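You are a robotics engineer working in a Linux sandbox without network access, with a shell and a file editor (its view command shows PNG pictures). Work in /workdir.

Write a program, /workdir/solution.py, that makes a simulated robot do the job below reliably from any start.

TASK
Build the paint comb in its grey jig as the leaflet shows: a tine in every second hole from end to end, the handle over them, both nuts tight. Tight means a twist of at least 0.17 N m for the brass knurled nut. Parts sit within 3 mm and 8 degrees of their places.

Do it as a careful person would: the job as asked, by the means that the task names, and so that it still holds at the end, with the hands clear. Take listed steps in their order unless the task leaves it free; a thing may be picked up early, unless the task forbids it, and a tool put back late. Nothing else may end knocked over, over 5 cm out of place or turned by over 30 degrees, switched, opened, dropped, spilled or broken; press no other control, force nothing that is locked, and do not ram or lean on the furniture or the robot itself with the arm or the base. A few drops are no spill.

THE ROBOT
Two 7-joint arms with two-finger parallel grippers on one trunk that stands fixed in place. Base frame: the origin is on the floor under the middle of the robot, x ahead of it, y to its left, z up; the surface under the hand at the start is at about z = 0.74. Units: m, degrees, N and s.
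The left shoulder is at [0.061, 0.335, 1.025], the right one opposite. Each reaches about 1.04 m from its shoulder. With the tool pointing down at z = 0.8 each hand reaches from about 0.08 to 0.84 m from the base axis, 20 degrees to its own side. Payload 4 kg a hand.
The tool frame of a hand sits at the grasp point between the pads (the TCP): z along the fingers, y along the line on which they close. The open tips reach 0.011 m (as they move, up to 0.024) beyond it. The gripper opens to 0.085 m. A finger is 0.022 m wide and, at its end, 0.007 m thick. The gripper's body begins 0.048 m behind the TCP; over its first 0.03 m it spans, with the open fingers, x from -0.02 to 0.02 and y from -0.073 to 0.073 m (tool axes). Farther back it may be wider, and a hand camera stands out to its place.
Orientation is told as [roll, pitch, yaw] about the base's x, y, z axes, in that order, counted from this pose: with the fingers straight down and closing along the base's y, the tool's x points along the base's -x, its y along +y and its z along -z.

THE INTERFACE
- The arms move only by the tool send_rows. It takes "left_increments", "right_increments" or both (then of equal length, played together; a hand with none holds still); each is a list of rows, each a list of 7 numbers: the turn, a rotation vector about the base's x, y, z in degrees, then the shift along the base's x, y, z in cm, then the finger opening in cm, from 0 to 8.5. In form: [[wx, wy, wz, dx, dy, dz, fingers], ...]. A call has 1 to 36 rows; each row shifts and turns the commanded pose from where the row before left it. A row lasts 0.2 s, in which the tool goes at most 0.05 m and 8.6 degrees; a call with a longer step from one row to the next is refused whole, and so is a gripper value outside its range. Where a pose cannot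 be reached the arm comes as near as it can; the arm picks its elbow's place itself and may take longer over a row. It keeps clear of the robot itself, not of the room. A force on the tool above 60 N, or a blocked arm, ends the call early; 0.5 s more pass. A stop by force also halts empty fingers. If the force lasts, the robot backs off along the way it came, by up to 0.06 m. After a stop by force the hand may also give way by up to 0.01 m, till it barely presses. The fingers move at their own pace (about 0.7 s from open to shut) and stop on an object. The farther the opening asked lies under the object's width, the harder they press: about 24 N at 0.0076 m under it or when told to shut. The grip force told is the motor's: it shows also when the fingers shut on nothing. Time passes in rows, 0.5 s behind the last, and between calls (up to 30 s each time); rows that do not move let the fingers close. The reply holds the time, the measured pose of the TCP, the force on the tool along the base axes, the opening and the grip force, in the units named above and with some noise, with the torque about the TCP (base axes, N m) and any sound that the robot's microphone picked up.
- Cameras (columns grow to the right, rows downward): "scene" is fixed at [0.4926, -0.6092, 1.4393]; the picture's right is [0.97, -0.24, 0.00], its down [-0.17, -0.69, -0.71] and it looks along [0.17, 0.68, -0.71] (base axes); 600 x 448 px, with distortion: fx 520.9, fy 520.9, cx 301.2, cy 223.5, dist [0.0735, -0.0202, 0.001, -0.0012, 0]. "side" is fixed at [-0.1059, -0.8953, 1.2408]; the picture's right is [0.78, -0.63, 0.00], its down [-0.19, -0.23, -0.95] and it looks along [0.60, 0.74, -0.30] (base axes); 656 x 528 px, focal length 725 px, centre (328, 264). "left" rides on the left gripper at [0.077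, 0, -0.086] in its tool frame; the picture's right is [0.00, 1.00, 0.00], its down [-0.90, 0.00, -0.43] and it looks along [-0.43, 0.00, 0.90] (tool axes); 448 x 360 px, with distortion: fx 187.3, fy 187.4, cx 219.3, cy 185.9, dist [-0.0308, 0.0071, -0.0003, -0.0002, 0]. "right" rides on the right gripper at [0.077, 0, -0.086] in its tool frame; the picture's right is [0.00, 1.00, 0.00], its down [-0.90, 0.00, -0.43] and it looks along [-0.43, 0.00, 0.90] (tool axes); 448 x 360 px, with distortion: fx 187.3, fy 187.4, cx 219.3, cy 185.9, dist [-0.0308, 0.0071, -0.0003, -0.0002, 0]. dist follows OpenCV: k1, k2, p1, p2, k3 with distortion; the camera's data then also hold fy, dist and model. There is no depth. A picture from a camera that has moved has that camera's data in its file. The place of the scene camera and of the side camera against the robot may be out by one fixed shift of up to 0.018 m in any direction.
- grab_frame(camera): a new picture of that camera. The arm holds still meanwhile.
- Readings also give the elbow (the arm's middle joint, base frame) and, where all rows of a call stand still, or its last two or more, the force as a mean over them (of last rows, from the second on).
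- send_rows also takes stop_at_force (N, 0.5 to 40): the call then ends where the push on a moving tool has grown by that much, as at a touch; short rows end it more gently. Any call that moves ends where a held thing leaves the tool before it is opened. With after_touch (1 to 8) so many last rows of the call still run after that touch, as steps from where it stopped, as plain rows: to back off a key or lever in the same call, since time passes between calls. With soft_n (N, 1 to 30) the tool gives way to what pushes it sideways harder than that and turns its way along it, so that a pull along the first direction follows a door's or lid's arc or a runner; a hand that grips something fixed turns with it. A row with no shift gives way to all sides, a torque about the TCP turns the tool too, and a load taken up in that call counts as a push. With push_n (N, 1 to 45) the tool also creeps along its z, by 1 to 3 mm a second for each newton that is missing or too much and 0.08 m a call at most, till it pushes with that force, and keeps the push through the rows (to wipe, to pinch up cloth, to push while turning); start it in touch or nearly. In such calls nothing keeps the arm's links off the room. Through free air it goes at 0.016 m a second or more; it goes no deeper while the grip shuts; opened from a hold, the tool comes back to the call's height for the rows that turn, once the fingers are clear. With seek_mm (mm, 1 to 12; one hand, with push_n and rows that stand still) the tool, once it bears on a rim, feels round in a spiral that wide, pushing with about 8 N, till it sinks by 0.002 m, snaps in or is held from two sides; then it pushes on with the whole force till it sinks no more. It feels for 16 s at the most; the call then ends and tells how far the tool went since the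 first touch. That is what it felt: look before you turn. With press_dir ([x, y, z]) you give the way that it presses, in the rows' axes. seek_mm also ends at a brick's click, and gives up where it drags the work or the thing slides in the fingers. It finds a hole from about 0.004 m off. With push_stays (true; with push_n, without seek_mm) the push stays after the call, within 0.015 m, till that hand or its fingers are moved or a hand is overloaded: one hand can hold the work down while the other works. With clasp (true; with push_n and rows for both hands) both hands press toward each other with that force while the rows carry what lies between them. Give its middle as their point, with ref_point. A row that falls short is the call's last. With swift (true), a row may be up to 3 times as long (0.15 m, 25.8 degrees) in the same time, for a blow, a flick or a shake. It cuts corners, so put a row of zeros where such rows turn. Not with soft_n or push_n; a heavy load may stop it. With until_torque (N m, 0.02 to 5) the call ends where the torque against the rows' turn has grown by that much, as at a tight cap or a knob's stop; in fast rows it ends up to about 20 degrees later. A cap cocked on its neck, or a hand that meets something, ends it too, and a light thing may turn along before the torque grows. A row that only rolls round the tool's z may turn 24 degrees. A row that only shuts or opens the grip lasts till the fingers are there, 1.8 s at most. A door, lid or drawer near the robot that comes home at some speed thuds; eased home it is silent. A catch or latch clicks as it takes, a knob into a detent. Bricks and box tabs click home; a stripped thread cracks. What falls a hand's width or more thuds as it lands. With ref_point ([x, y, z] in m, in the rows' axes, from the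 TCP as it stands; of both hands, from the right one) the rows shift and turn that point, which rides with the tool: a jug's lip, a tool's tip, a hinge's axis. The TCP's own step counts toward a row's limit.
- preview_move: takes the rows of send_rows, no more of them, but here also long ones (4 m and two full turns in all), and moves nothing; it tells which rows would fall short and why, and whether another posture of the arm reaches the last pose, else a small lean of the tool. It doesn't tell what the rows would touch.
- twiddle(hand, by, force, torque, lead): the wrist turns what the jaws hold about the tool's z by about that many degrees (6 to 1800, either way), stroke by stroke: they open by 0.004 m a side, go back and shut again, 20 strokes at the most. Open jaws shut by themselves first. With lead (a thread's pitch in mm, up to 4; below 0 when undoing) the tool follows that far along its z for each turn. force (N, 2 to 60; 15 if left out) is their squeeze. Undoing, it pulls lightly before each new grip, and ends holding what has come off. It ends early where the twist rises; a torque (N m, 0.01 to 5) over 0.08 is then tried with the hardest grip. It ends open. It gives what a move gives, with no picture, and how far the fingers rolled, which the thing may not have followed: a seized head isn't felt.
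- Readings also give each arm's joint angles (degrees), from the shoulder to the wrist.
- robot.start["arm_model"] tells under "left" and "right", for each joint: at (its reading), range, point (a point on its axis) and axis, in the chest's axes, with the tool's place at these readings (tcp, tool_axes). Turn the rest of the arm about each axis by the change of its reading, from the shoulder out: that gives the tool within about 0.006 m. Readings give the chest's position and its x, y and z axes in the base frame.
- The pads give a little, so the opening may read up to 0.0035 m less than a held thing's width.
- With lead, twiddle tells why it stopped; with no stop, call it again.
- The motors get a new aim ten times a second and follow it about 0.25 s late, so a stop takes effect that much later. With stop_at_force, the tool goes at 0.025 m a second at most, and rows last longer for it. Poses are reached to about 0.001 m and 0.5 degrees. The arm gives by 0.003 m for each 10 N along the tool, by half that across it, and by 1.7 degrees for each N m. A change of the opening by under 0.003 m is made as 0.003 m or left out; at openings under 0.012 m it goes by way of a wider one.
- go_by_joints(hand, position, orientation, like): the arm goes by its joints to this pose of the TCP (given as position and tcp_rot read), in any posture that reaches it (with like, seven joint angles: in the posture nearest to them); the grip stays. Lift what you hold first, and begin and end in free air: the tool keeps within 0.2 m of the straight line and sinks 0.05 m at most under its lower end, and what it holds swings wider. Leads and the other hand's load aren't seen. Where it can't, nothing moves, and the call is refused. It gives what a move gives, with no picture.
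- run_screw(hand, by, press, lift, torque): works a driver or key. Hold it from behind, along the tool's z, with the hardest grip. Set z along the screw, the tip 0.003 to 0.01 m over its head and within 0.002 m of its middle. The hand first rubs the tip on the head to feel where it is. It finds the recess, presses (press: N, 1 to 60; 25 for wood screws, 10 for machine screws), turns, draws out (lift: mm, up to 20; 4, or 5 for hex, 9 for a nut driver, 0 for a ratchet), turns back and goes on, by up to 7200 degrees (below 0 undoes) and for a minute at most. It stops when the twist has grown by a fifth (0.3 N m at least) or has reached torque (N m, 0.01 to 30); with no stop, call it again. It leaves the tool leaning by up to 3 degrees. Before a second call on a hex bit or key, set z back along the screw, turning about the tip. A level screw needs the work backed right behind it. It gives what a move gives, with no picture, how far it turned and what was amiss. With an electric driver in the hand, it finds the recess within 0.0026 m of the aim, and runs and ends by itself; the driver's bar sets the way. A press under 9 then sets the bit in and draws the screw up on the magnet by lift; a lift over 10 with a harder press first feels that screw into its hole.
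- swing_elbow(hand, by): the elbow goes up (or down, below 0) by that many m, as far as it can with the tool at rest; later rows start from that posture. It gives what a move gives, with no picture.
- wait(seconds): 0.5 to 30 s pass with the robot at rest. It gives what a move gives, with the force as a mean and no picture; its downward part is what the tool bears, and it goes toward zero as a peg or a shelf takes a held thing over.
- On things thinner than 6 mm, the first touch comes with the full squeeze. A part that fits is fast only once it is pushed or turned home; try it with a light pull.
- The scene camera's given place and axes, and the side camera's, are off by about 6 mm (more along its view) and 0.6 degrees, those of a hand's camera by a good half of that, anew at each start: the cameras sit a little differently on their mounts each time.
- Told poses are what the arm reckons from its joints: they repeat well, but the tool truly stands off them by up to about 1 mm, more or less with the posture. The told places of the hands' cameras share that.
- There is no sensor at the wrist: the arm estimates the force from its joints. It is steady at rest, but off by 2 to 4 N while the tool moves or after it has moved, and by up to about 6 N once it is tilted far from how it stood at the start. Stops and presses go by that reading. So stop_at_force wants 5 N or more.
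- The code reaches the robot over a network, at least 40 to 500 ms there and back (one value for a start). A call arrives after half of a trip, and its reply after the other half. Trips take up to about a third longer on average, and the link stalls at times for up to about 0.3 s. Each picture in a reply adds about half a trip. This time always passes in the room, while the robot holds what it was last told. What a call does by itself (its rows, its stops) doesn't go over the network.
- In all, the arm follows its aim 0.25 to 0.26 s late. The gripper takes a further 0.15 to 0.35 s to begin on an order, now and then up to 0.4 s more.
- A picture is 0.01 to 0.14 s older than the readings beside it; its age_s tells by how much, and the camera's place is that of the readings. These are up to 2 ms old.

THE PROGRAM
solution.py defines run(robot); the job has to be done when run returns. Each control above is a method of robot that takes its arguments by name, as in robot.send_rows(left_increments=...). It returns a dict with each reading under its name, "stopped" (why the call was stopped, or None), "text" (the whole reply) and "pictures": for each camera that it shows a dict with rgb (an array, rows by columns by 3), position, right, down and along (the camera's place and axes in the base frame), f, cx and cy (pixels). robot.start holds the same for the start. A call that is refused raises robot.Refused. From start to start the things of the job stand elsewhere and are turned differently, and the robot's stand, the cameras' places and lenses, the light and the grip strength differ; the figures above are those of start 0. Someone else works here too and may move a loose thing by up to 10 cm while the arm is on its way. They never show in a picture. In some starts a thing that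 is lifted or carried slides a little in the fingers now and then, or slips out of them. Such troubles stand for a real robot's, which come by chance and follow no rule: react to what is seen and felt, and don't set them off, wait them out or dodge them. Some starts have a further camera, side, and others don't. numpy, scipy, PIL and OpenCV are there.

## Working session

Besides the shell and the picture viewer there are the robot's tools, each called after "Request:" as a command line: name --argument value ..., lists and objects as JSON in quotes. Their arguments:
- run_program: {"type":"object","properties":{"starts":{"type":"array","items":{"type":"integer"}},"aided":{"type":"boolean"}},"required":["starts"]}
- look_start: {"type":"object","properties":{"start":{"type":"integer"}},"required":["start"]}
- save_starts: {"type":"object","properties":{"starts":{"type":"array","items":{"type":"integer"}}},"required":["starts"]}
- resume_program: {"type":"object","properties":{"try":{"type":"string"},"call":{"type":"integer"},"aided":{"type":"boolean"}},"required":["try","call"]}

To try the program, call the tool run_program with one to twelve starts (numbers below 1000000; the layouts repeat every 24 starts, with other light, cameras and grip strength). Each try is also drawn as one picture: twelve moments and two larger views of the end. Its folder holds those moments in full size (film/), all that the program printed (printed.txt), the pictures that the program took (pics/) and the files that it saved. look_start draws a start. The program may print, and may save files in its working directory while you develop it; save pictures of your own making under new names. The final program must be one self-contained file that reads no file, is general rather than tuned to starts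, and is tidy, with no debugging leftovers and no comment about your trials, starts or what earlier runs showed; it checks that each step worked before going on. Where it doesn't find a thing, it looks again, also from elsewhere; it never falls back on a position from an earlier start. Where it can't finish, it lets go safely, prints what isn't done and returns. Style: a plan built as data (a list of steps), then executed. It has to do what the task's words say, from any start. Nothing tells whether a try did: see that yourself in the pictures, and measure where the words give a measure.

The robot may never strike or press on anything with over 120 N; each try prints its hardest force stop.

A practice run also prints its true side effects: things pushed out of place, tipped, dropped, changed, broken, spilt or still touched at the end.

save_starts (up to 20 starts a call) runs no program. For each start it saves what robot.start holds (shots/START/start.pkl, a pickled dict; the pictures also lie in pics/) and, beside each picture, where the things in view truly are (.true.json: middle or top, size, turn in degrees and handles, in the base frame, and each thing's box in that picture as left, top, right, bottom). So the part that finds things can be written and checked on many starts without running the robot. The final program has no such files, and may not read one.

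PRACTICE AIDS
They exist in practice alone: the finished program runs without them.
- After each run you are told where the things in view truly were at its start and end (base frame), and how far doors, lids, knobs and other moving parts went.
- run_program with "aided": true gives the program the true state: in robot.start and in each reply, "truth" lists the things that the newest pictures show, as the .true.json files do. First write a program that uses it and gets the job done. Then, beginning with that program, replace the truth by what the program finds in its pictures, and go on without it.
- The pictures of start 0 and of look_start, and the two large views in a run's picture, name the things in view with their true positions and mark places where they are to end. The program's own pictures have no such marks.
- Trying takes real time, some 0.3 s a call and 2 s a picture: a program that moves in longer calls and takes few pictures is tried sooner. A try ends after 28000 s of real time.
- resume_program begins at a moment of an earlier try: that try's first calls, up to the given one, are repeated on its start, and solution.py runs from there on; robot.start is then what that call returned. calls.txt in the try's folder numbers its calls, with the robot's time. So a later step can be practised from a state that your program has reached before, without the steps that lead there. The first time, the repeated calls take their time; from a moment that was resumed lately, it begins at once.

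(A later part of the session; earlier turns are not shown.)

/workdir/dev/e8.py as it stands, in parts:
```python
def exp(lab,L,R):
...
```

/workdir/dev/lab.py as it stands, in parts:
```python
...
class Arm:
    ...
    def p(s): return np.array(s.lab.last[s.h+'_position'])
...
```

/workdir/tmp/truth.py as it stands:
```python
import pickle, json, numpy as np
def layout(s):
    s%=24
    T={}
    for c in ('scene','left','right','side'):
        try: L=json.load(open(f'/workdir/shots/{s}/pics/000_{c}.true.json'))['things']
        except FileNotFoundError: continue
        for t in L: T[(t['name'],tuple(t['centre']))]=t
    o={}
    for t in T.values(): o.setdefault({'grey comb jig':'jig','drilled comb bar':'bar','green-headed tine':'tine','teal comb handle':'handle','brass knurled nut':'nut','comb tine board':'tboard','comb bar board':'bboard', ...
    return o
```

```bash
cd /workdir; cat runs/011_start1/printed.txt | cut -c1-260 | tail -70; cat runs/011_start1/calls.txt | tail -75 | cut -c1-200; ls runs/011_start1 runs/011_start1/film
```

```text
 l 144.4 [0.6791, 0.2459, 0.8565] [0.0, -0.6, -47.9] F [-0.8, 0.7, 0.2] T [-0.15, -0.03, -0.01] w 0.0335 0.0 j4,7 61.8 -110.4 
 l 156.1 [0.6781, 0.2463, 0.8553] [-0.2, -0.7, -48.1] F [-0.8, -0.1, -0.7] T [-0.1, -0.05, 0.08] w 0.0331 0.0 j4,7 62.1 -110.5 
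 l 167.8 [0.6782, 0.2464, 0.853] [-0.1, -0.5, -47.8] F [-0.1, 1.5, 0.6] T [-0.33, 0.02, -0.04] w 0.0328 0.1 j4,7 61.9 -112.7 
 l 182.4 [0.6789, 0.2457, 0.852] [-0.1, -0.5, -48.1] F [-1.0, 0.7, -1.0] T [-0.26, -0.09, 0.04] w 0.0335 0.1 j4,7 61.8 -112.4 
 l 194.1 [0.6788, 0.2459, 0.8505] [-0.1, -0.5, -48.1] F [0.0, 1.0, 0.2] T [-0.21, -0.03, 0.03] w 0.0331 0.0 j4,7 62.0 -112.3 
 l 206.7 [0.6786, 0.2463, 0.8503] [-0.1, -0.6, -48.0] F [-1.1, 0.5, 2.0] T [-0.23, -0.18, -0.02] w 0.0335 0.2 j4,7 62.3 -109.9 
 l 208.1 [0.6782, 0.2458, 0.8508] [0.0, -0.5, -48.1] F [-2.39, 0.93, 3.49] T [-0.28, -0.19, 0.02] w 0.0248 17.5 j4,7 62.3 -109.9 
 l 209.4 [0.6783, 0.2461, 0.8508] [-0.1, -0.3, -68.1] F [-1.5, 1.9, 4.2] T [-0.26, -0.08, -0.05] w 0.0248 17.4 j4,7 61.7 -91.4 
 l 211.4 [0.6783, 0.2461, 0.8508] [-0.1, -0.3, -68.1] F [-0.74, 1.53, 0.17] T [-0.29, -0.07, -0.04] w 0.0331 0.0 j4,7 61.7 -91.4 
 l 217.4 [0.6789, 0.2458, 0.8509] [-0.2, -0.2, 23.8] F [-0.82, 1.53, 4.19] T [-0.19, 0.03, 0.05] w 0.0248 16.7 j4,7 62.2 -175.6 
 l 218.7 [0.6789, 0.2455, 0.8509] [-0.1, -0.2, 3.7] F [-0.1, 0.4, 3.9] T [-0.27, 0.06, 0.08] w 0.0248 16.7 j4,7 62.1 -155.6 
 l 220.0 [0.6787, 0.2454, 0.8509] [-0.1, -0.4, -16.3] F [-0.9, 0.2, 4.0] T [-0.2, -0.2, 0.08] w 0.0248 17.2 j4,7 62.3 -135.5 
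 l 221.3 [0.6784, 0.2454, 0.8509] [0.0, -0.5, -36.3] F [-0.3, 0.1, 4.3] T [-0.28, -0.07, -0.03] w 0.0248 16.6 j4,7 62.5 -115.3 
 l 223.3 [0.678, 0.246, 0.8509] [-0.1, -0.4, -56.4] F [-2.7, 0.6, 5.3] T [-0.16, -0.34, -0.03] w 0.0245 18.5 j4,7 62.2 -95.4 
 l 224.6 [0.6783, 0.2461, 0.8509] [0.0, -0.4, -75.9] F [-0.6, 0.1, 5.3] T [-0.05, -0.03, -0.04] w 0.0245 18.1 j4,7 62.1 -75.9 
 l 225.9 [0.6788, 0.2462, 0.8509] [-0.1, -0.2, -96.0] F [-0.9, 2.3, 4.5] T [-0.41, -0.02, -0.05] w 0.0245 18.2 j4,7 61.5 -56.3 
 l 227.2 [0.6791, 0.2461, 0.8509] [-0.1, -0.2, -116.0] F [-1.4, 1.9, 2.8] T [-0.4, -0.17, 0.14] w 0.0245 18.7 j4,7 61.4 -36.5 
 l 228.5 [0.6791, 0.2458, 0.8509] [-0.1, -0.2, -136.3] F [-2.4, 0.7, 4.1] T [-0.17, -0.21, 0.12] w 0.0245 18.2 j4,7 61.3 -16.4 
 l 229.8 [0.6789, 0.2458, 0.8511] [-0.1, -0.2, -156.0] F [-1.7, 1.9, 4.4] T [-0.35, -0.23, 0.06] w 0.0245 18.3 j4,7 61.2 3.2 
 l 231.1 [0.6788, 0.2457, 0.8511] [0.0, -0.1, -176.0] F [-1.1, 0.4, 3.2] T [-0.29, -0.22, 0.05] w 0.0245 18.3 j4,7 61.5 23.2 
 l 232.4 [0.6788, 0.2454, 0.8511] [-0.1, -0.2, 163.8] F [0.6, -0.6, 2.8] T [-0.36, -0.17, 0.09] w 0.0241 18.6 j4,7 61.3 43.0 
 l 233.7 [0.6786, 0.245, 0.8511] [-0.2, -0.1, 143.8] F [-1.6, -0.3, 5.7] T [-0.32, -0.3, 0.03] w 0.0241 18.0 j4,7 61.7 63.0 
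 l 235.0 [0.6784, 0.2448, 0.8511] [-0.2, -0.2, 123.5] F [0.0, -0.1, 5.0] T [-0.4, -0.04, 0.09] w 0.0241 18.3 j4,7 61.7 83.1 
 l 236.3 [0.6781, 0.2447, 0.8511] [-0.1, -0.1, 103.5] F [-1.2, -1.8, 4.4] T [-0.28, 0.24, 0.06] w 0.0241 17.7 j4,7 61.9 103.0 
 l 237.6 [0.6781, 0.2447, 0.8509] [0.0, -0.1, 83.7] F [-0.3, -2.0, 3.9] T [-0.01, 0.2, -0.01] w 0.0241 18.1 j4,7 61.9 122.5 
 l 239.3 [0.678, 0.2447, 0.8507] [-0.1, -0.2, 83.6] F [0.79, -0.33, 0.59] T [-0.02, 0.18, -0.04] w 0.0335 0.1 j4,7 62.0 122.7 
go [0.678  0.2447 0.8507] it0 l 246.5 [0.6786, 0.2468, 0.8504] [0.0, 0.1, -47.6] F [-1.24, 1.08, 2.72] T [-0.25, 0.0, 0.11] w 0.0335 0.1 j4,7 61.7 -104.5 
 l 248.0 [0.6781, 0.2457, 0.851] [0.0, 0.0, -47.7] F [-1.64, 0.69, 3.76] T [-0.16, -0.08, -0.05] w 0.0248 16.7 j4,7 61.8 -104.5 
 l 249.3 [0.6782, 0.2458, 0.851] [0.0, 0.0, -67.6] F [-1.7, 0.1, 2.9] T [0.0, -0.24, 0.1] w 0.0248 17.4 j4,7 61.9 -84.6 
 l 250.7 [0.6783, 0.2457, 0.8509] [0.0, 0.0, -87.6] F [-0.8, 1.5, 3.1] T [-0.31, -0.07, 0.14] w 0.0248 17.1 j4,7 61.8 -64.6 
 l 252.5 [0.6787, 0.2461, 0.8511] [0.0, 0.0, -107.4] F [0.0, 2.9, 2.6] T [-0.44, -0.14, 0.23] w 0.0245 17.5 j4,7 61.8 -44.9 
 l 253.8 [0.6789, 0.2458, 0.8511] [0.0, 0.0, -127.8] F [-1.1, -0.3, 5.1] T [0.0, -0.11, -0.04] w 0.0248 19.1 j4,7 61.5 -24.7 
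 l 255.1 [0.679, 0.2457, 0.8511] [0.0, 0.0, -147.9] F [-0.5, 0.0, 3.4] T [-0.3, -0.36, 0.13] w 0.0248 17.6 j4,7 61.6 -4.6 
 l 256.4 [0.6784, 0.2454, 0.8511] [0.0, 0.0, -167.9] F [-1.4, 0.5, 4.1] T [0.07, -0.11, 0.0] w 0.0245 17.7 j4,7 61.7 15.2 
 l 257.7 [0.6783, 0.2454, 0.851] [0.0, 0.0, 172.5] F [1.0, -2.2, 2.7] T [-0.01, 0.05, 0.09] w 0.0248 18.9 j4,7 61.8 34.8 
 l 259.0 [0.6783, 0.2455, 0.8511] [0.0, -0.1, 152.2] F [-1.2, 1.1, 3.5] T [-0.29, -0.22, 0.09] w 0.0245 17.2 j4,7 61.7 54.8 
 l 260.3 [0.6783, 0.2455, 0.8511] [0.0, 0.0, 132.1] F [-1.7, 1.0, 3.8] T [-0.24, -0.3, 0.04] w 0.0248 18.3 j4,7 61.8 74.8 
 l 261.6 [0.6781, 0.2459, 0.8511] [0.0, 0.0, 112.5] F [-1.4, 2.0, 3.1] T [-0.27, -0.33, 0.17] w 0.0248 19.1 j4,7 61.9 94.4 
 l 262.9 [0.6783, 0.245, 0.851] [-0.2, 0.1, 92.1] F [-0.2, -0.7, 3.5] T [-0.27, -0.12, 0.08] w 0.0241 17.0 j4,7 62.1 114.5 
 l 264.2 [0.6783, 0.246, 0.8511] [-0.2, -0.1, 72.3] F [-0.9, 0.2, 2.5] T [-0.03, -0.3, 0.1] w 0.0248 18.5 j4,7 62.2 134.1 
 l 265.5 [0.6779, 0.2451, 0.8511] [-0.1, -0.1, 52.2] F [-2.2, -1.4, 2.7] T [-0.16, -0.1, 0.14] w 0.0245 16.8 j4,7 62.1 153.7 
 l 266.8 [0.6783, 0.2454, 0.851] [0.0, 0.0, 32.1] F [0.9, 0.0, 5.7] T [-0.29, 0.19, 0.06] w 0.0248 18.0 j4,7 61.7 173.2 
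 l 268.6 [0.6787, 0.2457, 0.8509] [0.1, -0.3, 12.4] F [-1.7, 0.8, 2.5] T [-0.34, -0.21, 0.23] w 0.0248 18.4 j4,7 61.2 175.0 
 l 269.9 [0.6789, 0.247, 0.85] [0.1, -0.3, 12.2] F [-1.08, 1.46, 2.75] T [-0.23, 0.0, 0.08] w 0.0328 0.1 j4,7 61.3 175.3 
57 95.8 s send_rows
58 96.0 s grab_frame
59 98.6 s send_rows
60 100.3 s send_rows
61 101.8 s send_rows
62 103.5 s send_rows
63 105.2 s send_rows
64 108.1 s send_rows
65 113.8 s send_rows
66 115.5 s send_rows
67 117.2 s send_rows
68 118.9 s send_rows
69 122.0 s send_rows
70 123.3 s send_rows
71 128.7 s send_rows
72 128.9 s grab_frame
73 132.1 s send_rows
74 135.2 s send_rows
75 138.3 s send_rows
76 144.4 s send_rows
77 156.1 s send_rows
78 156.3 s grab_frame
79 167.8 s send_rows
80 168.0 s grab_frame
81 182.4 s send_rows
82 182.6 s grab_frame
83 194.1 s send_rows
84 194.3 s grab_frame
85 206.7 s send_rows
86 206.9 s grab_frame
87 208.1 s send_rows
88 209.4 s send_rows
89 211.4 s send_rows
90 211.6 s grab_frame
91 215.0 s send_rows
92 215.9 s send_rows
93 217.4 s send_rows
94 218.7 s send_rows
95 220.0 s send_rows
96 221.3 s send_rows
97 223.3 s send_rows
98 224.6 s send_rows
99 225.9 s send_rows
100 227.2 s send_rows
101 228.5 s send_rows
102 229.8 s send_rows
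103 231.1 s send_rows
104 232.4 s send_rows
105 233.7 s send_rows
106 235.0 s send_rows
107 236.3 s send_rows
108 237.6 s send_rows
109 239.3 s send_rows
110 239.5 s grab_frame
111 246.5 s send_rows
112 248.0 s send_rows
113 249.3 s send_rows
114 250.7 s send_rows
115 252.5 s send_rows
116 253.8 s send_rows
117 255.1 s send_rows
118 256.4 s send_rows
119 257.7 s send_rows
120 259.0 s send_rows
121 260.3 s send_rows
122 261.6 s send_rows
123 262.9 s send_rows
124 264.2 s send_rows
125 265.5 s send_rows
126 266.8 s send_rows
127 268.6 s send_rows
128 269.9 s send_rows
129 270.1 s grab_frame
130 278.2 s send_rows
131 279.7 s send_rows
runs/011_start1:
calls.txt
film
film.png
log.pkl
pics
printed.txt
solution.py

runs/011_start1/film:
00_135s.png
01_144s.png
02_156s.png
03_168s.png
04_182s.png
05_194s.png
06_219s.png
07_231s.png
08_247s.png
09_260s.png
10_278s.png
11_280s.png
```

View /workdir/start0/pics/000_scene.png

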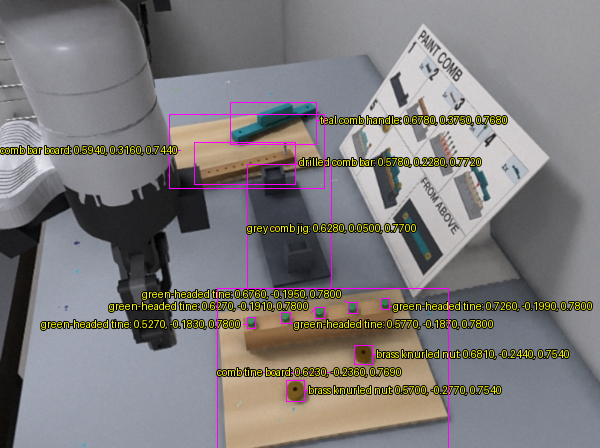

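```bash
cd /workdir; cat > tmp/reach2.py <<'E'
import sys; sys.path.insert(0,'/workdir/tmp')
from truth import *
SH={'l':np.array([.061,.335,1.025]),'r':np.array([.061,-.335,1.025])}
def lean(h,p,z):
    d=np.hypot(*(np.array(p[:2])-SH[h][:2]))
    for a in range(0,80):
        r=np.radians(a)
        if np.hypot(d-.3095*np.sin(r),z+.3095*np.cos(r)-1.025)<.72: return a
    return 99
for s in range(24):
    o=layout(s); j=o['jig'][0]; 
    T=sorted([t['centre'] for t in o['tine']])
    print(s,'jig',j['centre'][:2],j.get('turn',j.get('yaw')),'L',[lean('l',t,.88) for t in T],'R',[lean('r',t,.88) for t in T],'nuts L',[lean('l',t['centre'],.80) for t in o['nut']],'R',[lean('r',t['centre'],.8) for t in o['nut']],'bar',lean('l',o['bar'][0]['centre'],.84),'hd',lean('l',o['handle'][0]['centre'],.85))
print(layout(4)['bar'],layout(21)['bar'],layout(0)['jig'],layout(0)['leaflet'],sep='\n')
E
python tmp/reach2.py
```

```text
0 jig [0.628, 0.05] -90.0 L [0, 7, 14, 21, 28] R [0, 0, 0, 0, 0] nuts L [15, 25] R [0, 0] bar 0 hd 0
1 jig [0.678, 0.15] -90.0 L [0, 2, 9, 17, 24] R [0, 0, 0, 1, 9] nuts L [7, 9] R [0, 0] bar 0 hd 0
2 jig [0.678, 0.15] -90.0 L [0, 7, 14, 22, 29] R [0, 0, 0, 0, 9] nuts L [15, 29] R [0, 0] bar 0 hd 0
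3 jig [0.624, 0.044] -173.0 L [0, 3, 9, 16, 24] R [0, 0, 0, 0, 0] nuts L [0, 22] R [0, 0] bar 0 hd 0
4 jig [0.728, 0.1] -90.0 L [11, 18, 26, 34, 43] R [0, 0, 0, 5, 14] nuts L [26, 43] R [0, 0] bar 0 hd 0
5 jig [0.668, 0.065] 166.0 L [0, 4, 11, 18, 26] R [0, 0, 0, 1, 10] nuts L [12, 14] R [0, 4] bar 0 hd 0
6 jig [0.629, 0.077] -148.0 L [0, 3, 9, 16, 24] R [0, 0, 0, 0, 0] nuts L [0, 25] R [0, 0] bar 0 hd 0
7 jig [0.728, 0.1] -90.0 L [7, 15, 23, 32, 41] R [0, 0, 0, 5, 14] nuts L [20, 37] R [0, 0] bar 0 hd 0
8 jig [0.684, 0.16] 21.0 L [0, 0, 8, 16, 24] R [0, 0, 0, 2, 11] nuts L [4, 20] R [0, 0] bar 0 hd 0
9 jig [0.678, 0.25] -90.0 L [0, 0, 1, 9, 17] R [0, 0, 0, 8, 17] nuts L [0, 15] R [0, 0] bar 0 hd 0
10 jig [0.677, 0.07] -177.0 L [0, 0, 6, 13, 21] R [0, 0, 0, 1, 10] nuts L [6, 16] R [0, 0] bar 0 hd 0
11 jig [0.678, 0.1] -90.0 L [4, 11, 17, 24, 31] R [0, 0, 0, 0, 5] nuts L [13, 14] R [0, 0] bar 0 hd 0
12 jig [0.628, 0.1] -90.0 L [0, 3, 9, 16, 24] R [0, 0, 0, 0, 0] nuts L [0, 9] R [0, 0] bar 0 hd 0
13 jig [0.628, 0.05] -90.0 L [1, 7, 14, 21, 29] R [0, 0, 0, 0, 0] nuts L [17, 25] R [0, 0] bar 0 hd 0
14 jig [0.678, 0.15] -90.0 L [0, 5, 12, 20, 28] R [0, 0, 0, 0, 7] nuts L [0, 27] R [0, 0] bar 0 hd 0
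15 jig [0.678, 0.15] -90.0 L [0, 0, 8, 15, 22] R [0, 0, 0, 1, 10] nuts L [9, 23] R [0, 0] bar 0 hd 0
16 jig [0.628, 0.15] -90.0 L [0, 2, 9, 16, 23] R [0, 0, 0, 0, 0] nuts L [4, 21] R [0, 0] bar 0 hd 0
17 jig [0.628, 0.25] -90.0 L [0, 0, 1, 9, 17] R [0, 0, 0, 1, 9] nuts L [2, 16] R [0, 0] bar 0 hd 0
18 jig [0.678, 0.05] -90.0 L [5, 12, 19, 26, 34] R [0, 0, 0, 0, 5] nuts L [21, 27] R [0, 0] bar 0 hd 0
19 jig [0.628, 0.2] -90.0 L [0, 0, 0, 6, 14] R [0, 0, 0, 0, 5] nuts L [0, 0] R [0, 0] bar 0 hd 0
20 jig [0.678, 0.2] -90.0 L [0, 0, 7, 15, 22] R [0, 0, 0, 2, 10] nuts L [9, 23] R [0, 0] bar 0 hd 0
21 jig [0.628, 0.15] -90.0 L [0, 0, 2, 9, 17] R [0, 0, 0, 0, 2] nuts L [0, 15] R [0, 0] bar 0 hd 0
22 jig [0.674, 0.17] 165.0 L [0, 0, 4, 12, 20] R [0, 0, 0, 4, 13] nuts L [3, 18] R [0, 0] bar 0 hd 0
23 jig [0.728, 0.15] -90.0 L [7, 14, 22, 30, 38] R [0, 0, 0, 8, 17] nuts L [22, 38] R [0, 2] bar 0 hd 0Traceback (most recent call last):
  File "/workdir/tmp/reach2.py", line 14, in <module>
    print(layout(4)['bar'],layout(21)['bar'],layout(0)['jig'],layout(0)['leaflet'],sep='\n')
                                                              ~~~~~~~~~^^^^^^^^^^^
KeyError: 'leaflet'
```

```bash
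cd /workdir; cat > dev/lab2.py <<'E'
import numpy as np, pickle
from scipy.spatial.transform import Rotation as Rot
R0=np.diag([-1.,1,-1])
SH={'left':np.array([.061,.335,1.025]),'right':np.array([.061,-.335,1.025])}
def tool(yaw,lean=0,roll=0): return Rot.from_euler('xyz',[roll,-lean,yaw],degrees=True).as_matrix()@R0
class Arm:
    def __init__(s,lab,h):
        s.lab=lab; s.h=h; s.g=min(8.5,100*lab.last[h+'_grip_width'])
        s.cp=s.p; r=lab.last[h+'_tcp_rot']; j7=lab.last[h+'_joint angles'][6]
        y=r[2]; est=(150-j7) if h=='left' else j7-135
        y+=360*round((est-y)/360)
        s.ca=np.array([y,-r[1],r[0]],float)
    @property
    def p(s): return np.array(s.lab.last[s.h+'_position'])
    @property
    def ang(s):
        r=s.lab.last[s.h+'_tcp_rot']
        return np.array([s.ca[0]+(r[2]-s.ca[0]+180)%360-180,-r[1],r[0]])
    def rows(s,p,yaw=None,lean=0,roll=0,g=None,step=0.045):
        if g is not None: s.g=g
        p=np.round(np.array(p,float),3); a0=s.ca; a1=np.round(np.array([a0[0] if yaw is None else yaw,lean,roll],float)*2)/2; d=p-s.cp
        n=int(max(1,np.ceil(np.linalg.norm(d)/step),np.ceil(np.linalg.norm(a1-a0)/8.4)))
        Rs=[tool(*(a0+(a1-a0)*k/n)) for k in range(n+1)]
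        s.cp=p; s.ca=a1
        return [[*Rot.from_matrix(Rs[k+1]@Rs[k].T).as_rotvec(degrees=True),*(d*100/n),s.g] for k in range(n)]
    def still(s,n=1): return [[0]*6+[s.g]]*n
    def send(s,rows,say=True,**kw):
        for k in range(0,len(rows),36):
            r=s.lab.last=s.lab.r.send_rows(**{s.h+'_increments':[[float(x) for x in q] for q in rows[k:k+36]]},**kw)
            if r['stopped']: break
        if say: s.say()
        if r['stopped'] or np.abs(s.p-s.cp).max()>0.002 or np.abs(s.ang-s.ca).max()>1.2: s.sync()
        return r
    def sync(s): s.cp=s.p; s.ca=s.ang
    def say(s,tag=''):
        r=s.lab.last;h=s.h
        extra=[l for l in r['text'].split('\n') if not l.startswith(('left','right','chest','t:'))]
        print(tag,h[0],r['t'],r[h+'_position'],r[h+'_tcp_rot'],'e',np.round((s.p-s.cp)*1e3,1),np.round(s.ang-s.ca,1),'F',r.get(h+'_mean force',r[h+'_ft_force']),'T',r[h+'_torque'],'w',r[h+'_grip_width'],r[h+'_grasp_force'],'j',r[h+'_joint angles'][3:],[e[:160] for e in extra] or '')
    def go(s,p,yaw=None,lean=0,roll=0,g=None,step=0.045,**kw):
        return s.send(s.rows(p,yaw,lean,roll,g,step),**kw)
    def grip(s,g):
        s.g=g; return s.send(s.still(1))
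    def look(s,tag='',cam=None):
        r=s.lab.r.grab_frame(camera=cam or s.h)
        s.lab.log.append(dict(tag=tag,cam=cam or s.h,reply=r,last=s.lab.last))
        return r
    def bearing(s,p): d=np.array(p[:2])-SH[s.h][:2]; return np.degrees(np.arctan2(d[1],d[0]))
    def lean(s,p):
        d=np.hypot(*(np.array(p[:2])-SH[s.h][:2]))
        for a in range(0,80):
            r=np.radians(a)
            if np.hypot(d-.3095*np.sin(r),p[2]+.3095*np.cos(r)-1.025)<.715: return a
class Lab:
    def __init__(s,robot):
        s.r=robot; s.last=robot.start; s.log=[dict(tag='start',cam=None,reply=robot.start,last=robot.start)]; s.L=Arm(s,'left'); s.R=Arm(s,'right')
    def both(s,a,b):
        n=max(len(a),len(b)); a=a+s.L.still(n-len(a)); b=b+s.R.still(n-len(b))
        s.last=s.r.send_rows(left_increments=[[float(x) for x in q] for q in a],right_increments=[[float(x) for x in q] for q in b])
        s.L.say(); s.R.say()
    def truth(s,n):
        T={}
        for e in s.log:
            if any(t['name'].endswith(n) for t in e['reply'].get('truth',[])):
                for t in e['reply']['truth']:
                    if t['name'].endswith(n): T[tuple(np.round(np.array(t['centre'])/0.012))]=t
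        return list(T.values())
    def save(s): pickle.dump(s.log,open('log.pkl','wb'))
def run(robot):
    lab=Lab(robot)
    try: exp(lab,lab.L,lab.R)
    finally: lab.save()
E
python - <<'E'
import sys; sys.path.insert(0,'/workdir/tmp')
from truth import *
import pickle
print(layout(4)['bar'],layout(21)['bar'],layout(0)['jig'],layout(5)['jig'],layout(0)['bar'],layout(0)['handle'],sep='\n')
for s in range(24):
    st=pickle.load(open(f'/workdir/shots/{s}/start.pkl','rb'))
    print(s,st['left_position'],st['left_tcp_rot'],st['left_joint angles'][6],st['right_position'],st['right_tcp_rot'],st['right_joint angles'][6],st['chest position'],list(st['pictures']))
E
```

```text
[{'name': 'drilled comb bar', 'centre': [0.736, 0.282, 0.754], 'size': [0.22, 0.028, 0.047], 'yaw': 180.0, 'tilt': 90, 'foot_top_z': [0.74, 0.768], 'box': [176, 283, 311, 325]}]
[{'name': 'drilled comb bar', 'centre': [0.647, 0.327, 0.77], 'size': [0.22, 0.028, 0.047], 'yaw': -7.0, 'tilt': 12, 'foot_top_z': [0.74, 0.8], 'box': [192, 264, 315, 334]}]
[{'name': 'grey comb jig', 'centre': [0.628, 0.05, 0.77], 'size': [0.27, 0.1, 0.061], 'yaw': -90.0, 'tilt': 0, 'foot_top_z': [0.74, 0.801], 'box': [246, 274, 383, 354]}]
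[{'name': 'grey comb jig', 'centre': [0.668, 0.065, 0.77], 'size': [0.27, 0.1, 0.061], 'yaw': 166.0, 'tilt': 0, 'foot_top_z': [0.74, 0.801], 'box': [241, 291, 472, 389]}]
[{'name': 'drilled comb bar', 'centre': [0.578, 0.228, 0.772], 'size': [0.22, 0.028, 0.047], 'yaw': -173.0, 'tilt': 0, 'foot_top_z': [0.749, 0.796], 'box': [182, 264, 271, 316]}]
[{'name': 'teal comb handle', 'centre': [0.678, 0.375, 0.768], 'size': [0.22, 0.028, 0.045], 'yaw': -156.0, 'tilt': 3, 'foot_top_z': [0.74, 0.795], 'box': [201, 247, 269, 285]}]
0 [0.4404, 0.1315, 1.0508] [0.0, 0.0, 0.0] 143.3 [0.44, -0.3191, 1.0722] [0.0, 0.0, 0.0] 141.7 [-0.0, -0.0, 1.0247] ['scene', 'right', 'left', 'side']
1 [0.4316, 0.1601, 1.0676] [0.0, 0.0, 0.2] 140.3 [0.4746, -0.2652, 1.0489] [0.0, 0.0, -0.1] 138.0 [0.0001, -0.0002, 1.0248] ['scene', 'right', 'left', 'side']
2 [0.5224, 0.1495, 1.002] [0.0, 0.0, 0.0] 143.5 [0.4842, -0.2477, 1.015] [0.0, -0.1, 0.0] 139.5 [-0.0001, 0.0, 1.0248] ['scene', 'right', 'left', 'side']
3 [0.4393, 0.1354, 1.064] [0.0, 0.0, 0.0] 145.5 [0.4908, -0.2342, 1.0636] [0.1, -0.1, 0.0] 141.1 [0.0, -0.0001, 1.0247] ['scene', 'right', 'left', 'side']
4 [0.4373, 0.1417, 1.0952] [0.0, 0.0, 0.0] 145.8 [0.4843, -0.2463, 1.0336] [0.0, 0.0, 0.0] 139.8 [0.0001, 0.0, 1.0248] ['scene', 'right', 'left', 'side']
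5 [0.4473, 0.1059, 1.0689] [0.0, 0.0, 0.0] 142.2 [0.4892, -0.2375, 1.0064] [0.0, 0.0, -0.1] 142.2 [0.0001, -0.0001, 1.0249] ['scene', 'right', 'left', 'side']
6 [0.5244, 0.1424, 0.9947] [-0.1, 0.0, 0.1] 142.2 [0.4954, -0.2251, 1.0168] [0.0, -0.1, 0.0] 139.0 [-0.0, 0.0, 1.0245] ['scene', 'right', 'left', 'side']
7 [0.4518, 0.0857, 1.0894] [0.0, 0.0, 0.1] 141.7 [0.5332, -0.3299, 1.0059] [0.0, -0.1, 0.1] 149.8 [0.0, -0.0, 1.0247] ['scene', 'right', 'left', 'side']
8 [0.5103, 0.1859, 1.0466] [0.1, -0.1, 0.0] 147.4 [0.4786, -0.2577, 1.0163] [0.0, 0.0, 0.0] 139.9 [0.0001, 0.0, 1.0247] ['scene', 'right', 'left', 'side']
9 [0.5328, 0.2388, 0.993] [0.0, -0.2, 0.0] 134.9 [0.5208, -0.1544, 0.991] [0.2, 0.0, 0.0] 141.4 [-0.0, -0.0002, 1.0248] ['scene', 'right', 'left', 'side']
10 [0.4969, 0.2196, 1.0453] [0.0, 0.0, 0.0] 154.2 [0.484, -0.2479, 1.0129] [0.0, -0.1, 0.0] 139.4 [-0.0002, -0.0002, 1.0249] ['scene', 'right', 'left', 'side']
11 [0.4523, 0.0826, 1.0698] [0.0, 0.0, 0.0] 140.7 [0.4578, -0.2926, 1.0942] [-0.1, 0.0, 0.0] 145.8 [-0.0001, -0.0001, 1.0247] ['scene', 'right', 'left', 'side']
12 [0.4398, 0.1332, 1.0745] [-0.1, 0.0, -0.1] 139.1 [0.4854, -0.3147, 1.0334] [0.0, 0.0, 0.0] 149.5 [-0.0, 0.0, 1.0248] ['scene', 'right', 'left', 'side']
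13 [0.4465, 0.111, 1.0967] [0.0, 0.0, 0.1] 143.2 [0.4589, -0.29, 1.0216] [0.0, 0.1, 0.2] 134.6 [-0.0001, -0.0002, 1.0247] ['scene', 'right', 'left', 'side']
14 [0.5114, 0.1835, 0.998] [0.0, 0.0, 0.0] 139.5 [0.4835, -0.2487, 1.0087] [0.0, -0.1, 0.0] 140.8 [0.0, -0.0, 1.0248] ['scene', 'right', 'left', 'side']
15 [0.4932, 0.2272, 1.0003] [-0.1, 0.0, 0.1] 152.4 [0.5035, -0.2045, 1.0274] [0.0, 0.0, 0.1] 144.3 [0.0001, 0.0002, 1.0248] ['scene', 'right', 'left', 'side']
16 [0.5029, 0.2059, 1.0569] [-0.1, -0.1, 0.2] 148.5 [0.4821, -0.2511, 1.0757] [0.0, 0.0, 0.0] 142.9 [-0.0001, -0.0001, 1.0247] ['scene', 'right', 'left', 'side']
17 [0.5021, 0.2077, 1.0134] [0.0, -0.1, 0.0] 146.7 [0.5218, -0.1502, 1.0191] [0.0, 0.0, 0.1] 142.6 [0.0002, 0.0001, 1.0247] ['scene', 'right', 'left', 'side']
18 [0.5308, 0.1149, 0.9993] [0.0, 0.0, 0.0] 142.9 [0.5074, -0.3685, 0.996] [0.0, 0.0, 0.1] -140.2 [0.0, 0.0001, 1.0248] ['scene', 'right', 'left', 'side']
19 [0.4933, 0.2269, 1.0549] [-0.1, 0.0, 0.0] 157.3 [0.5189, -0.1601, 1.0086] [0.0, 0.0, 0.1] 142.1 [0.0001, -0.0, 1.0249] ['scene', 'right', 'left', 'side']
20 [0.5082, 0.1924, 1.013] [0.0, 0.0, 0.0] 147.7 [0.4779, -0.2587, 1.0315] [0.0, -0.1, 0.0] 140.6 [-0.0, -0.0, 1.0247] ['scene', 'right', 'left', 'side']
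21 [0.4829, 0.2495, 1.0728] [0.0, 0.0, 0.0] 163.3 [0.4054, -0.2173, 1.0946] [0.0, -0.1, 0.0] 141.4 [-0.0, 0.0, 1.0248] ['scene', 'right', 'left', 'side']
22 [0.4799, 0.2554, 1.061] [0.0, 0.0, 0.1] 162.8 [0.4351, -0.149, 1.0494] [0.0, -0.1, 0.0] 142.2 [0.0002, 0.0, 1.0249] ['scene', 'right', 'left', 'side']
23 [0.4274, 0.1703, 1.0593] [0.0, 0.0, 0.1] 149.7 [0.485, -0.2458, 0.9992] [0.0, -0.1, 0.0] 139.4 [-0.0001, -0.0, 1.0247] ['scene', 'right', 'left', 'side']
```

```bash
cd /workdir; python - <<'E'
import pickle
for s in range(24):
    st=pickle.load(open(f'/workdir/shots/{s}/start.pkl','rb'))
    print(s,st['left_joint angles'],st['left_elbow'],st['right_joint angles'],st['right_elbow'])
print(st['arm_model'])
E
```

```text
0 [6.4, 19.5, -29.7, 84.7, 9.7, 78.4, 143.3] [0.1972, 0.3211, 1.422] [-51.2, 34.4, -89.8, 89.3, 34.4, 90.4, 141.7] [0.1971, -0.5182, 1.3762]
1 [-10.5, 20.1, -49.5, 85.4, 15.3, 81.6, 140.3] [0.196, 0.3628, 1.4218] [-36.5, 35.1, -78.6, 86.0, 34.4, 86.7, 138.0] [0.2448, -0.479, 1.3729]
2 [0.1, 32.0, -36.2, 77.5, 18.9, 76.4, 143.5] [0.2801, 0.3359, 1.3829] [-30.4, 33.6, -68.3, 88.5, 31.5, 79.4, 139.5] [0.2521, -0.4531, 1.3792]
3 [8.9, 18.1, -25.4, 83.3, 7.8, 80.3, 145.5] [0.1878, 0.3158, 1.4259] [-27.0, 31.9, -67.8, 80.0, 29.3, 87.1, 141.1] [0.249, -0.4367, 1.3852]
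4 [6.1, 17.2, -28.5, 79.2, 8.1, 85.6, 145.8] [0.1819, 0.3231, 1.4281] [-30.4, 33.2, -69.7, 85.8, 31.1, 82.6, 139.8] [0.25, -0.4519, 1.3801]
5 [13.2, 20.9, -24.9, 78.5, 8.7, 82.4, 142.2] [0.2051, 0.302, 1.4189] [-25.3, 31.4, -60.0, 88.3, 27.7, 76.4, 142.2] [0.2501, -0.4291, 1.3869]
6 [0.6, 33.2, -36.9, 77.4, 19.7, 75.8, 142.2] [0.2869, 0.3341, 1.3791] [-24.5, 33.6, -63.9, 85.4, 30.4, 79.8, 139.0] [0.264, -0.433, 1.3781]
7 [18.9, 22.1, -20.3, 72.4, 7.5, 86.8, 141.7] [0.2091, 0.2851, 1.4161] [-36.2, 39.3, -66.6, 81.6, 35.9, 82.1, 149.8] [0.2661, -0.492, 1.3541]
8 [-6.3, 27.8, -39.7, 76.5, 17.7, 81.8, 147.4] [0.2511, 0.358, 1.3992] [-33.0, 33.5, -70.3, 89.6, 31.9, 79.6, 139.9] [0.2449, -0.462, 1.3791]
9 [-25.8, 43.9, -71.8, 81.5, 41.6, 83.7, 134.9] [0.3142, 0.464, 1.3319] [-3.4, 33.3, -41.1, 79.6, 21.8, 75.0, 141.4] [0.2869, -0.35, 1.3791]
10 [-8.2, 23.4, -33.7, 81.2, 13.0, 79.2, 154.2] [0.221, 0.3598, 1.4119] [-30.4, 33.7, -68.3, 88.8, 31.7, 79.1, 139.4] [0.252, -0.4541, 1.3782]
11 [18.1, 22.8, -21.8, 75.2, 8.3, 83.5, 140.7] [0.2139, 0.2862, 1.4141] [-42.6, 29.5, -79.1, 82.5, 29.0, 91.2, 145.8] [0.2011, -0.4739, 1.3941]
12 [-2.7, 21.3, -43.9, 81.1, 14.6, 83.3, 139.1] [0.208, 0.344, 1.4191] [-40.3, 31.9, -69.3, 87.2, 30.0, 81.7, 149.5] [0.2199, -0.478, 1.3848]
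13 [12.9, 20.0, -24.8, 74.7, 8.2, 87.0, 143.2] [0.1989, 0.304, 1.4212] [-43.2, 39.4, -85.9, 93.0, 39.4, 85.2, 134.6] [0.2439, -0.5179, 1.3541]
14 [-12.5, 33.7, -51.7, 82.4, 26.6, 76.6, 139.5] [0.2818, 0.3869, 1.3769] [-29.7, 32.6, -65.7, 89.5, 30.2, 77.6, 140.8] [0.2479, -0.4479, 1.3819]
15 [-11.6, 25.3, -36.9, 88.3, 15.6, 71.6, 152.4] [0.231, 0.372, 1.407] [-15.0, 29.8, -50.3, 81.4, 22.9, 79.4, 144.3] [0.2559, -0.3899, 1.3931]
16 [-11.6, 26.6, -43.8, 77.5, 18.2, 82.9, 148.5] [0.239, 0.374, 1.403] [-30.8, 30.7, -70.1, 80.2, 28.7, 88.6, 142.9] [0.235, -0.446, 1.39]
17 [-12.8, 28.4, -44.6, 83.8, 20.2, 75.9, 146.7] [0.2499, 0.3809, 1.3971] [-1.8, 32.2, -40.1, 75.4, 20.4, 79.7, 142.6] [0.2799, -0.344, 1.3832]
18 [7.7, 33.8, -30.1, 73.3, 16.6, 77.2, 142.9] [0.2899, 0.3051, 1.3759] [39.4, 36.8, 76.0, 90.7, -36.1, 81.0, -140.2] [0.265, -0.175, 1.358]
19 [-6.5, 21.6, -29.2, 81.0, 10.4, 80.1, 157.3] [0.2102, 0.353, 1.4168] [-4.5, 32.3, -42.4, 78.2, 21.6, 77.7, 142.1] [0.28, -0.3538, 1.3829]
20 [-7.0, 28.3, -38.3, 81.9, 17.6, 75.9, 147.7] [0.2529, 0.3611, 1.3969] [-33.5, 32.8, -71.3, 87.7, 31.2, 81.9, 140.6] [0.2399, -0.4611, 1.3819]
21 [-4.2, 17.9, -20.9, 81.3, 6.4, 81.9, 163.3] [0.186, 0.345, 1.4259] [-36.2, 19.7, -74.5, 88.6, 19.0, 86.1, 141.4] [0.1641, -0.4179, 1.4231]
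22 [-7.5, 18.1, -24.3, 83.8, 7.5, 79.7, 162.8] [0.1859, 0.3532, 1.4262] [-2.7, 19.4, -39.5, 87.1, 12.5, 77.9, 142.2] [0.196, -0.343, 1.4229]
23 [2.5, 14.8, -27.1, 88.7, 6.8, 78.2, 149.7] [0.1647, 0.3311, 1.432] [-29.2, 33.7, -65.9, 90.3, 31.4, 76.6, 139.4] [0.2549, -0.45, 1.3778]
{'left': {'at': [2.51, 14.8, -27.13, 88.66, 6.8, 78.18, 149.67], 'range': [[-175.0, 175.0], [-126.0, 126.0], [-175.0, 175.0], [2.0, 145.0], [-175.0, 175.0], [-117.0, 117.0], [-175.0, 175.0]], 'point': [[0.06, 0.33, -0.1284], [0.0602, 0.3354, 0.0], [0.1142, 0.3394, 0.2034], [0.1648, 0.3315, 0.4076], [0.338, 0.2231, 0.3656], [0.4274, 0.1707, 0.3439], [0.4273, 0.1705, 0.1765]], 'axis': [[0.0, 0.0, -1.0], [0.0438, 0.999, 0.0], [0.2551, -0.0112, 0.9668], [0.4794, 0.8698, -0.1164], [0.8454, -0.4934, -0.2047], [0.5039, 0.8637, -0.0005], [-0.0001, -0.0005, -1.0]], 'slides': [False, False, False, False, False, False, False], 'tcp': [0.4273, 0.1704, 0.0344], 'tool_axes': [[-1.0, -0.0011, 0.0001], [-0.0011, 1.0, -0.0005], [-0.0001, -0.0005, -1.0]]}, 'right': {'at': [-29.2, 33.73, -65.91, 90.27, 31.44, 76.56, 139.41], 'range': [[-175.0, 175.0], [-126.0, 126.0], [-175.0, 175.0], [2.0, 145.0], [-175.0, 175.0], [-117.0, 117.0], [-175.0, 175.0]], 'point': [[0.06, -0.33, -0.1284], [0.0574, -0.3347, 0.0], [0.1562, -0.3972, 0.175], [0.2553, -0.4496, 0.3532], [0.4064, -0.3131, 0.3083], [0.4846, -0.246, 0.2839], [0.4848, -0.2458, 0.1164]], 'axis': [[0.0, 0.0, 1.0], [0.4879, 0.8729, 0.0], [-0.4847, 0.2709, -0.8317], [-0.4636, 0.7267, 0.5069], [-0.7394, -0.6325, 0.2306], [-0.6502, 0.7598, -0.0008], [-0.0019, -0.0006, 1.0]], 'slides': [False, False, False, False, False, False, False], 'tcp': [0.4851, -0.2457, -0.0256], 'tool_axes': [[-1.0, 0.0007, -0.0019], [0.0007, 1.0, 0.0006], [0.0019, 0.0006, -1.0]]}}
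```

```bash
cd /workdir; cat > dev/d1.py <<'E'
def exp(lab,L,R):
    lab.both(L.rows([.56,.33,1.03],20),R.rows([.54,-.15,1.03],0))
    L.look('survey'); R.look('survey'); L.look('survey','scene')
    jig=lab.truth('jig')[0]; bar=lab.truth('drilled comb bar')[0]; hd=lab.truth('handle')[0]
    tines=sorted(t['centre'] for t in lab.truth('tine')); nuts=[t['centre'] for t in lab.truth('nut')]
    print(len(tines),len(nuts))
    R.go([.42,-.40,1.05],0)
    def yawof(a,lo): return lo+(a-lo)%180
    for o,tag in ((hd,'handle'),(bar,'bar')):
        c=o['centre']; L.go([c[0],c[1],.87],yawof(o['yaw'],L.bearing(c)+10),g=5); L.look(tag)
    c=np.array(jig['centre']); a=yawof(jig['yaw'],L.bearing(c)+10)
    L.g=8.5
    for da,z,off in ((0,.89,0),(90,.97,.05),(180,.89,0))[::1 if a<140 else -1] if a<140 else ((0,.89,0),(-90,.97,.05),(-180+360*0,.89,0)) if a-180>L.bearing(c) else ((0,.89,0),(-90,.97,.05),(90,.92,.05)):
        r=np.radians(a+da); p=[c[0]+off*np.cos(r),c[1]+off*np.sin(r),z]
        ln=L.lean(p)
        if ln: p=[c[0],c[1],z-.03]
        L.go(p,a+da); L.look('jig')
    for t in (tines[0],tines[2],tines[4],nuts[0],nuts[1]):
        p=np.array([t[0],t[1],t[2]+.085 if t in tines else .84]); ln=L.lean(p); b=L.bearing(p)
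        L.go([*(L.p[:2]+p[:2])/2,.9],b+180,-ln,g=4); L.go(p,b+180,-ln); L.look('tine' if t in tines else 'nut')
E
cat dev/lab2.py dev/d1.py > solution.py
```

```text
(no output)
```

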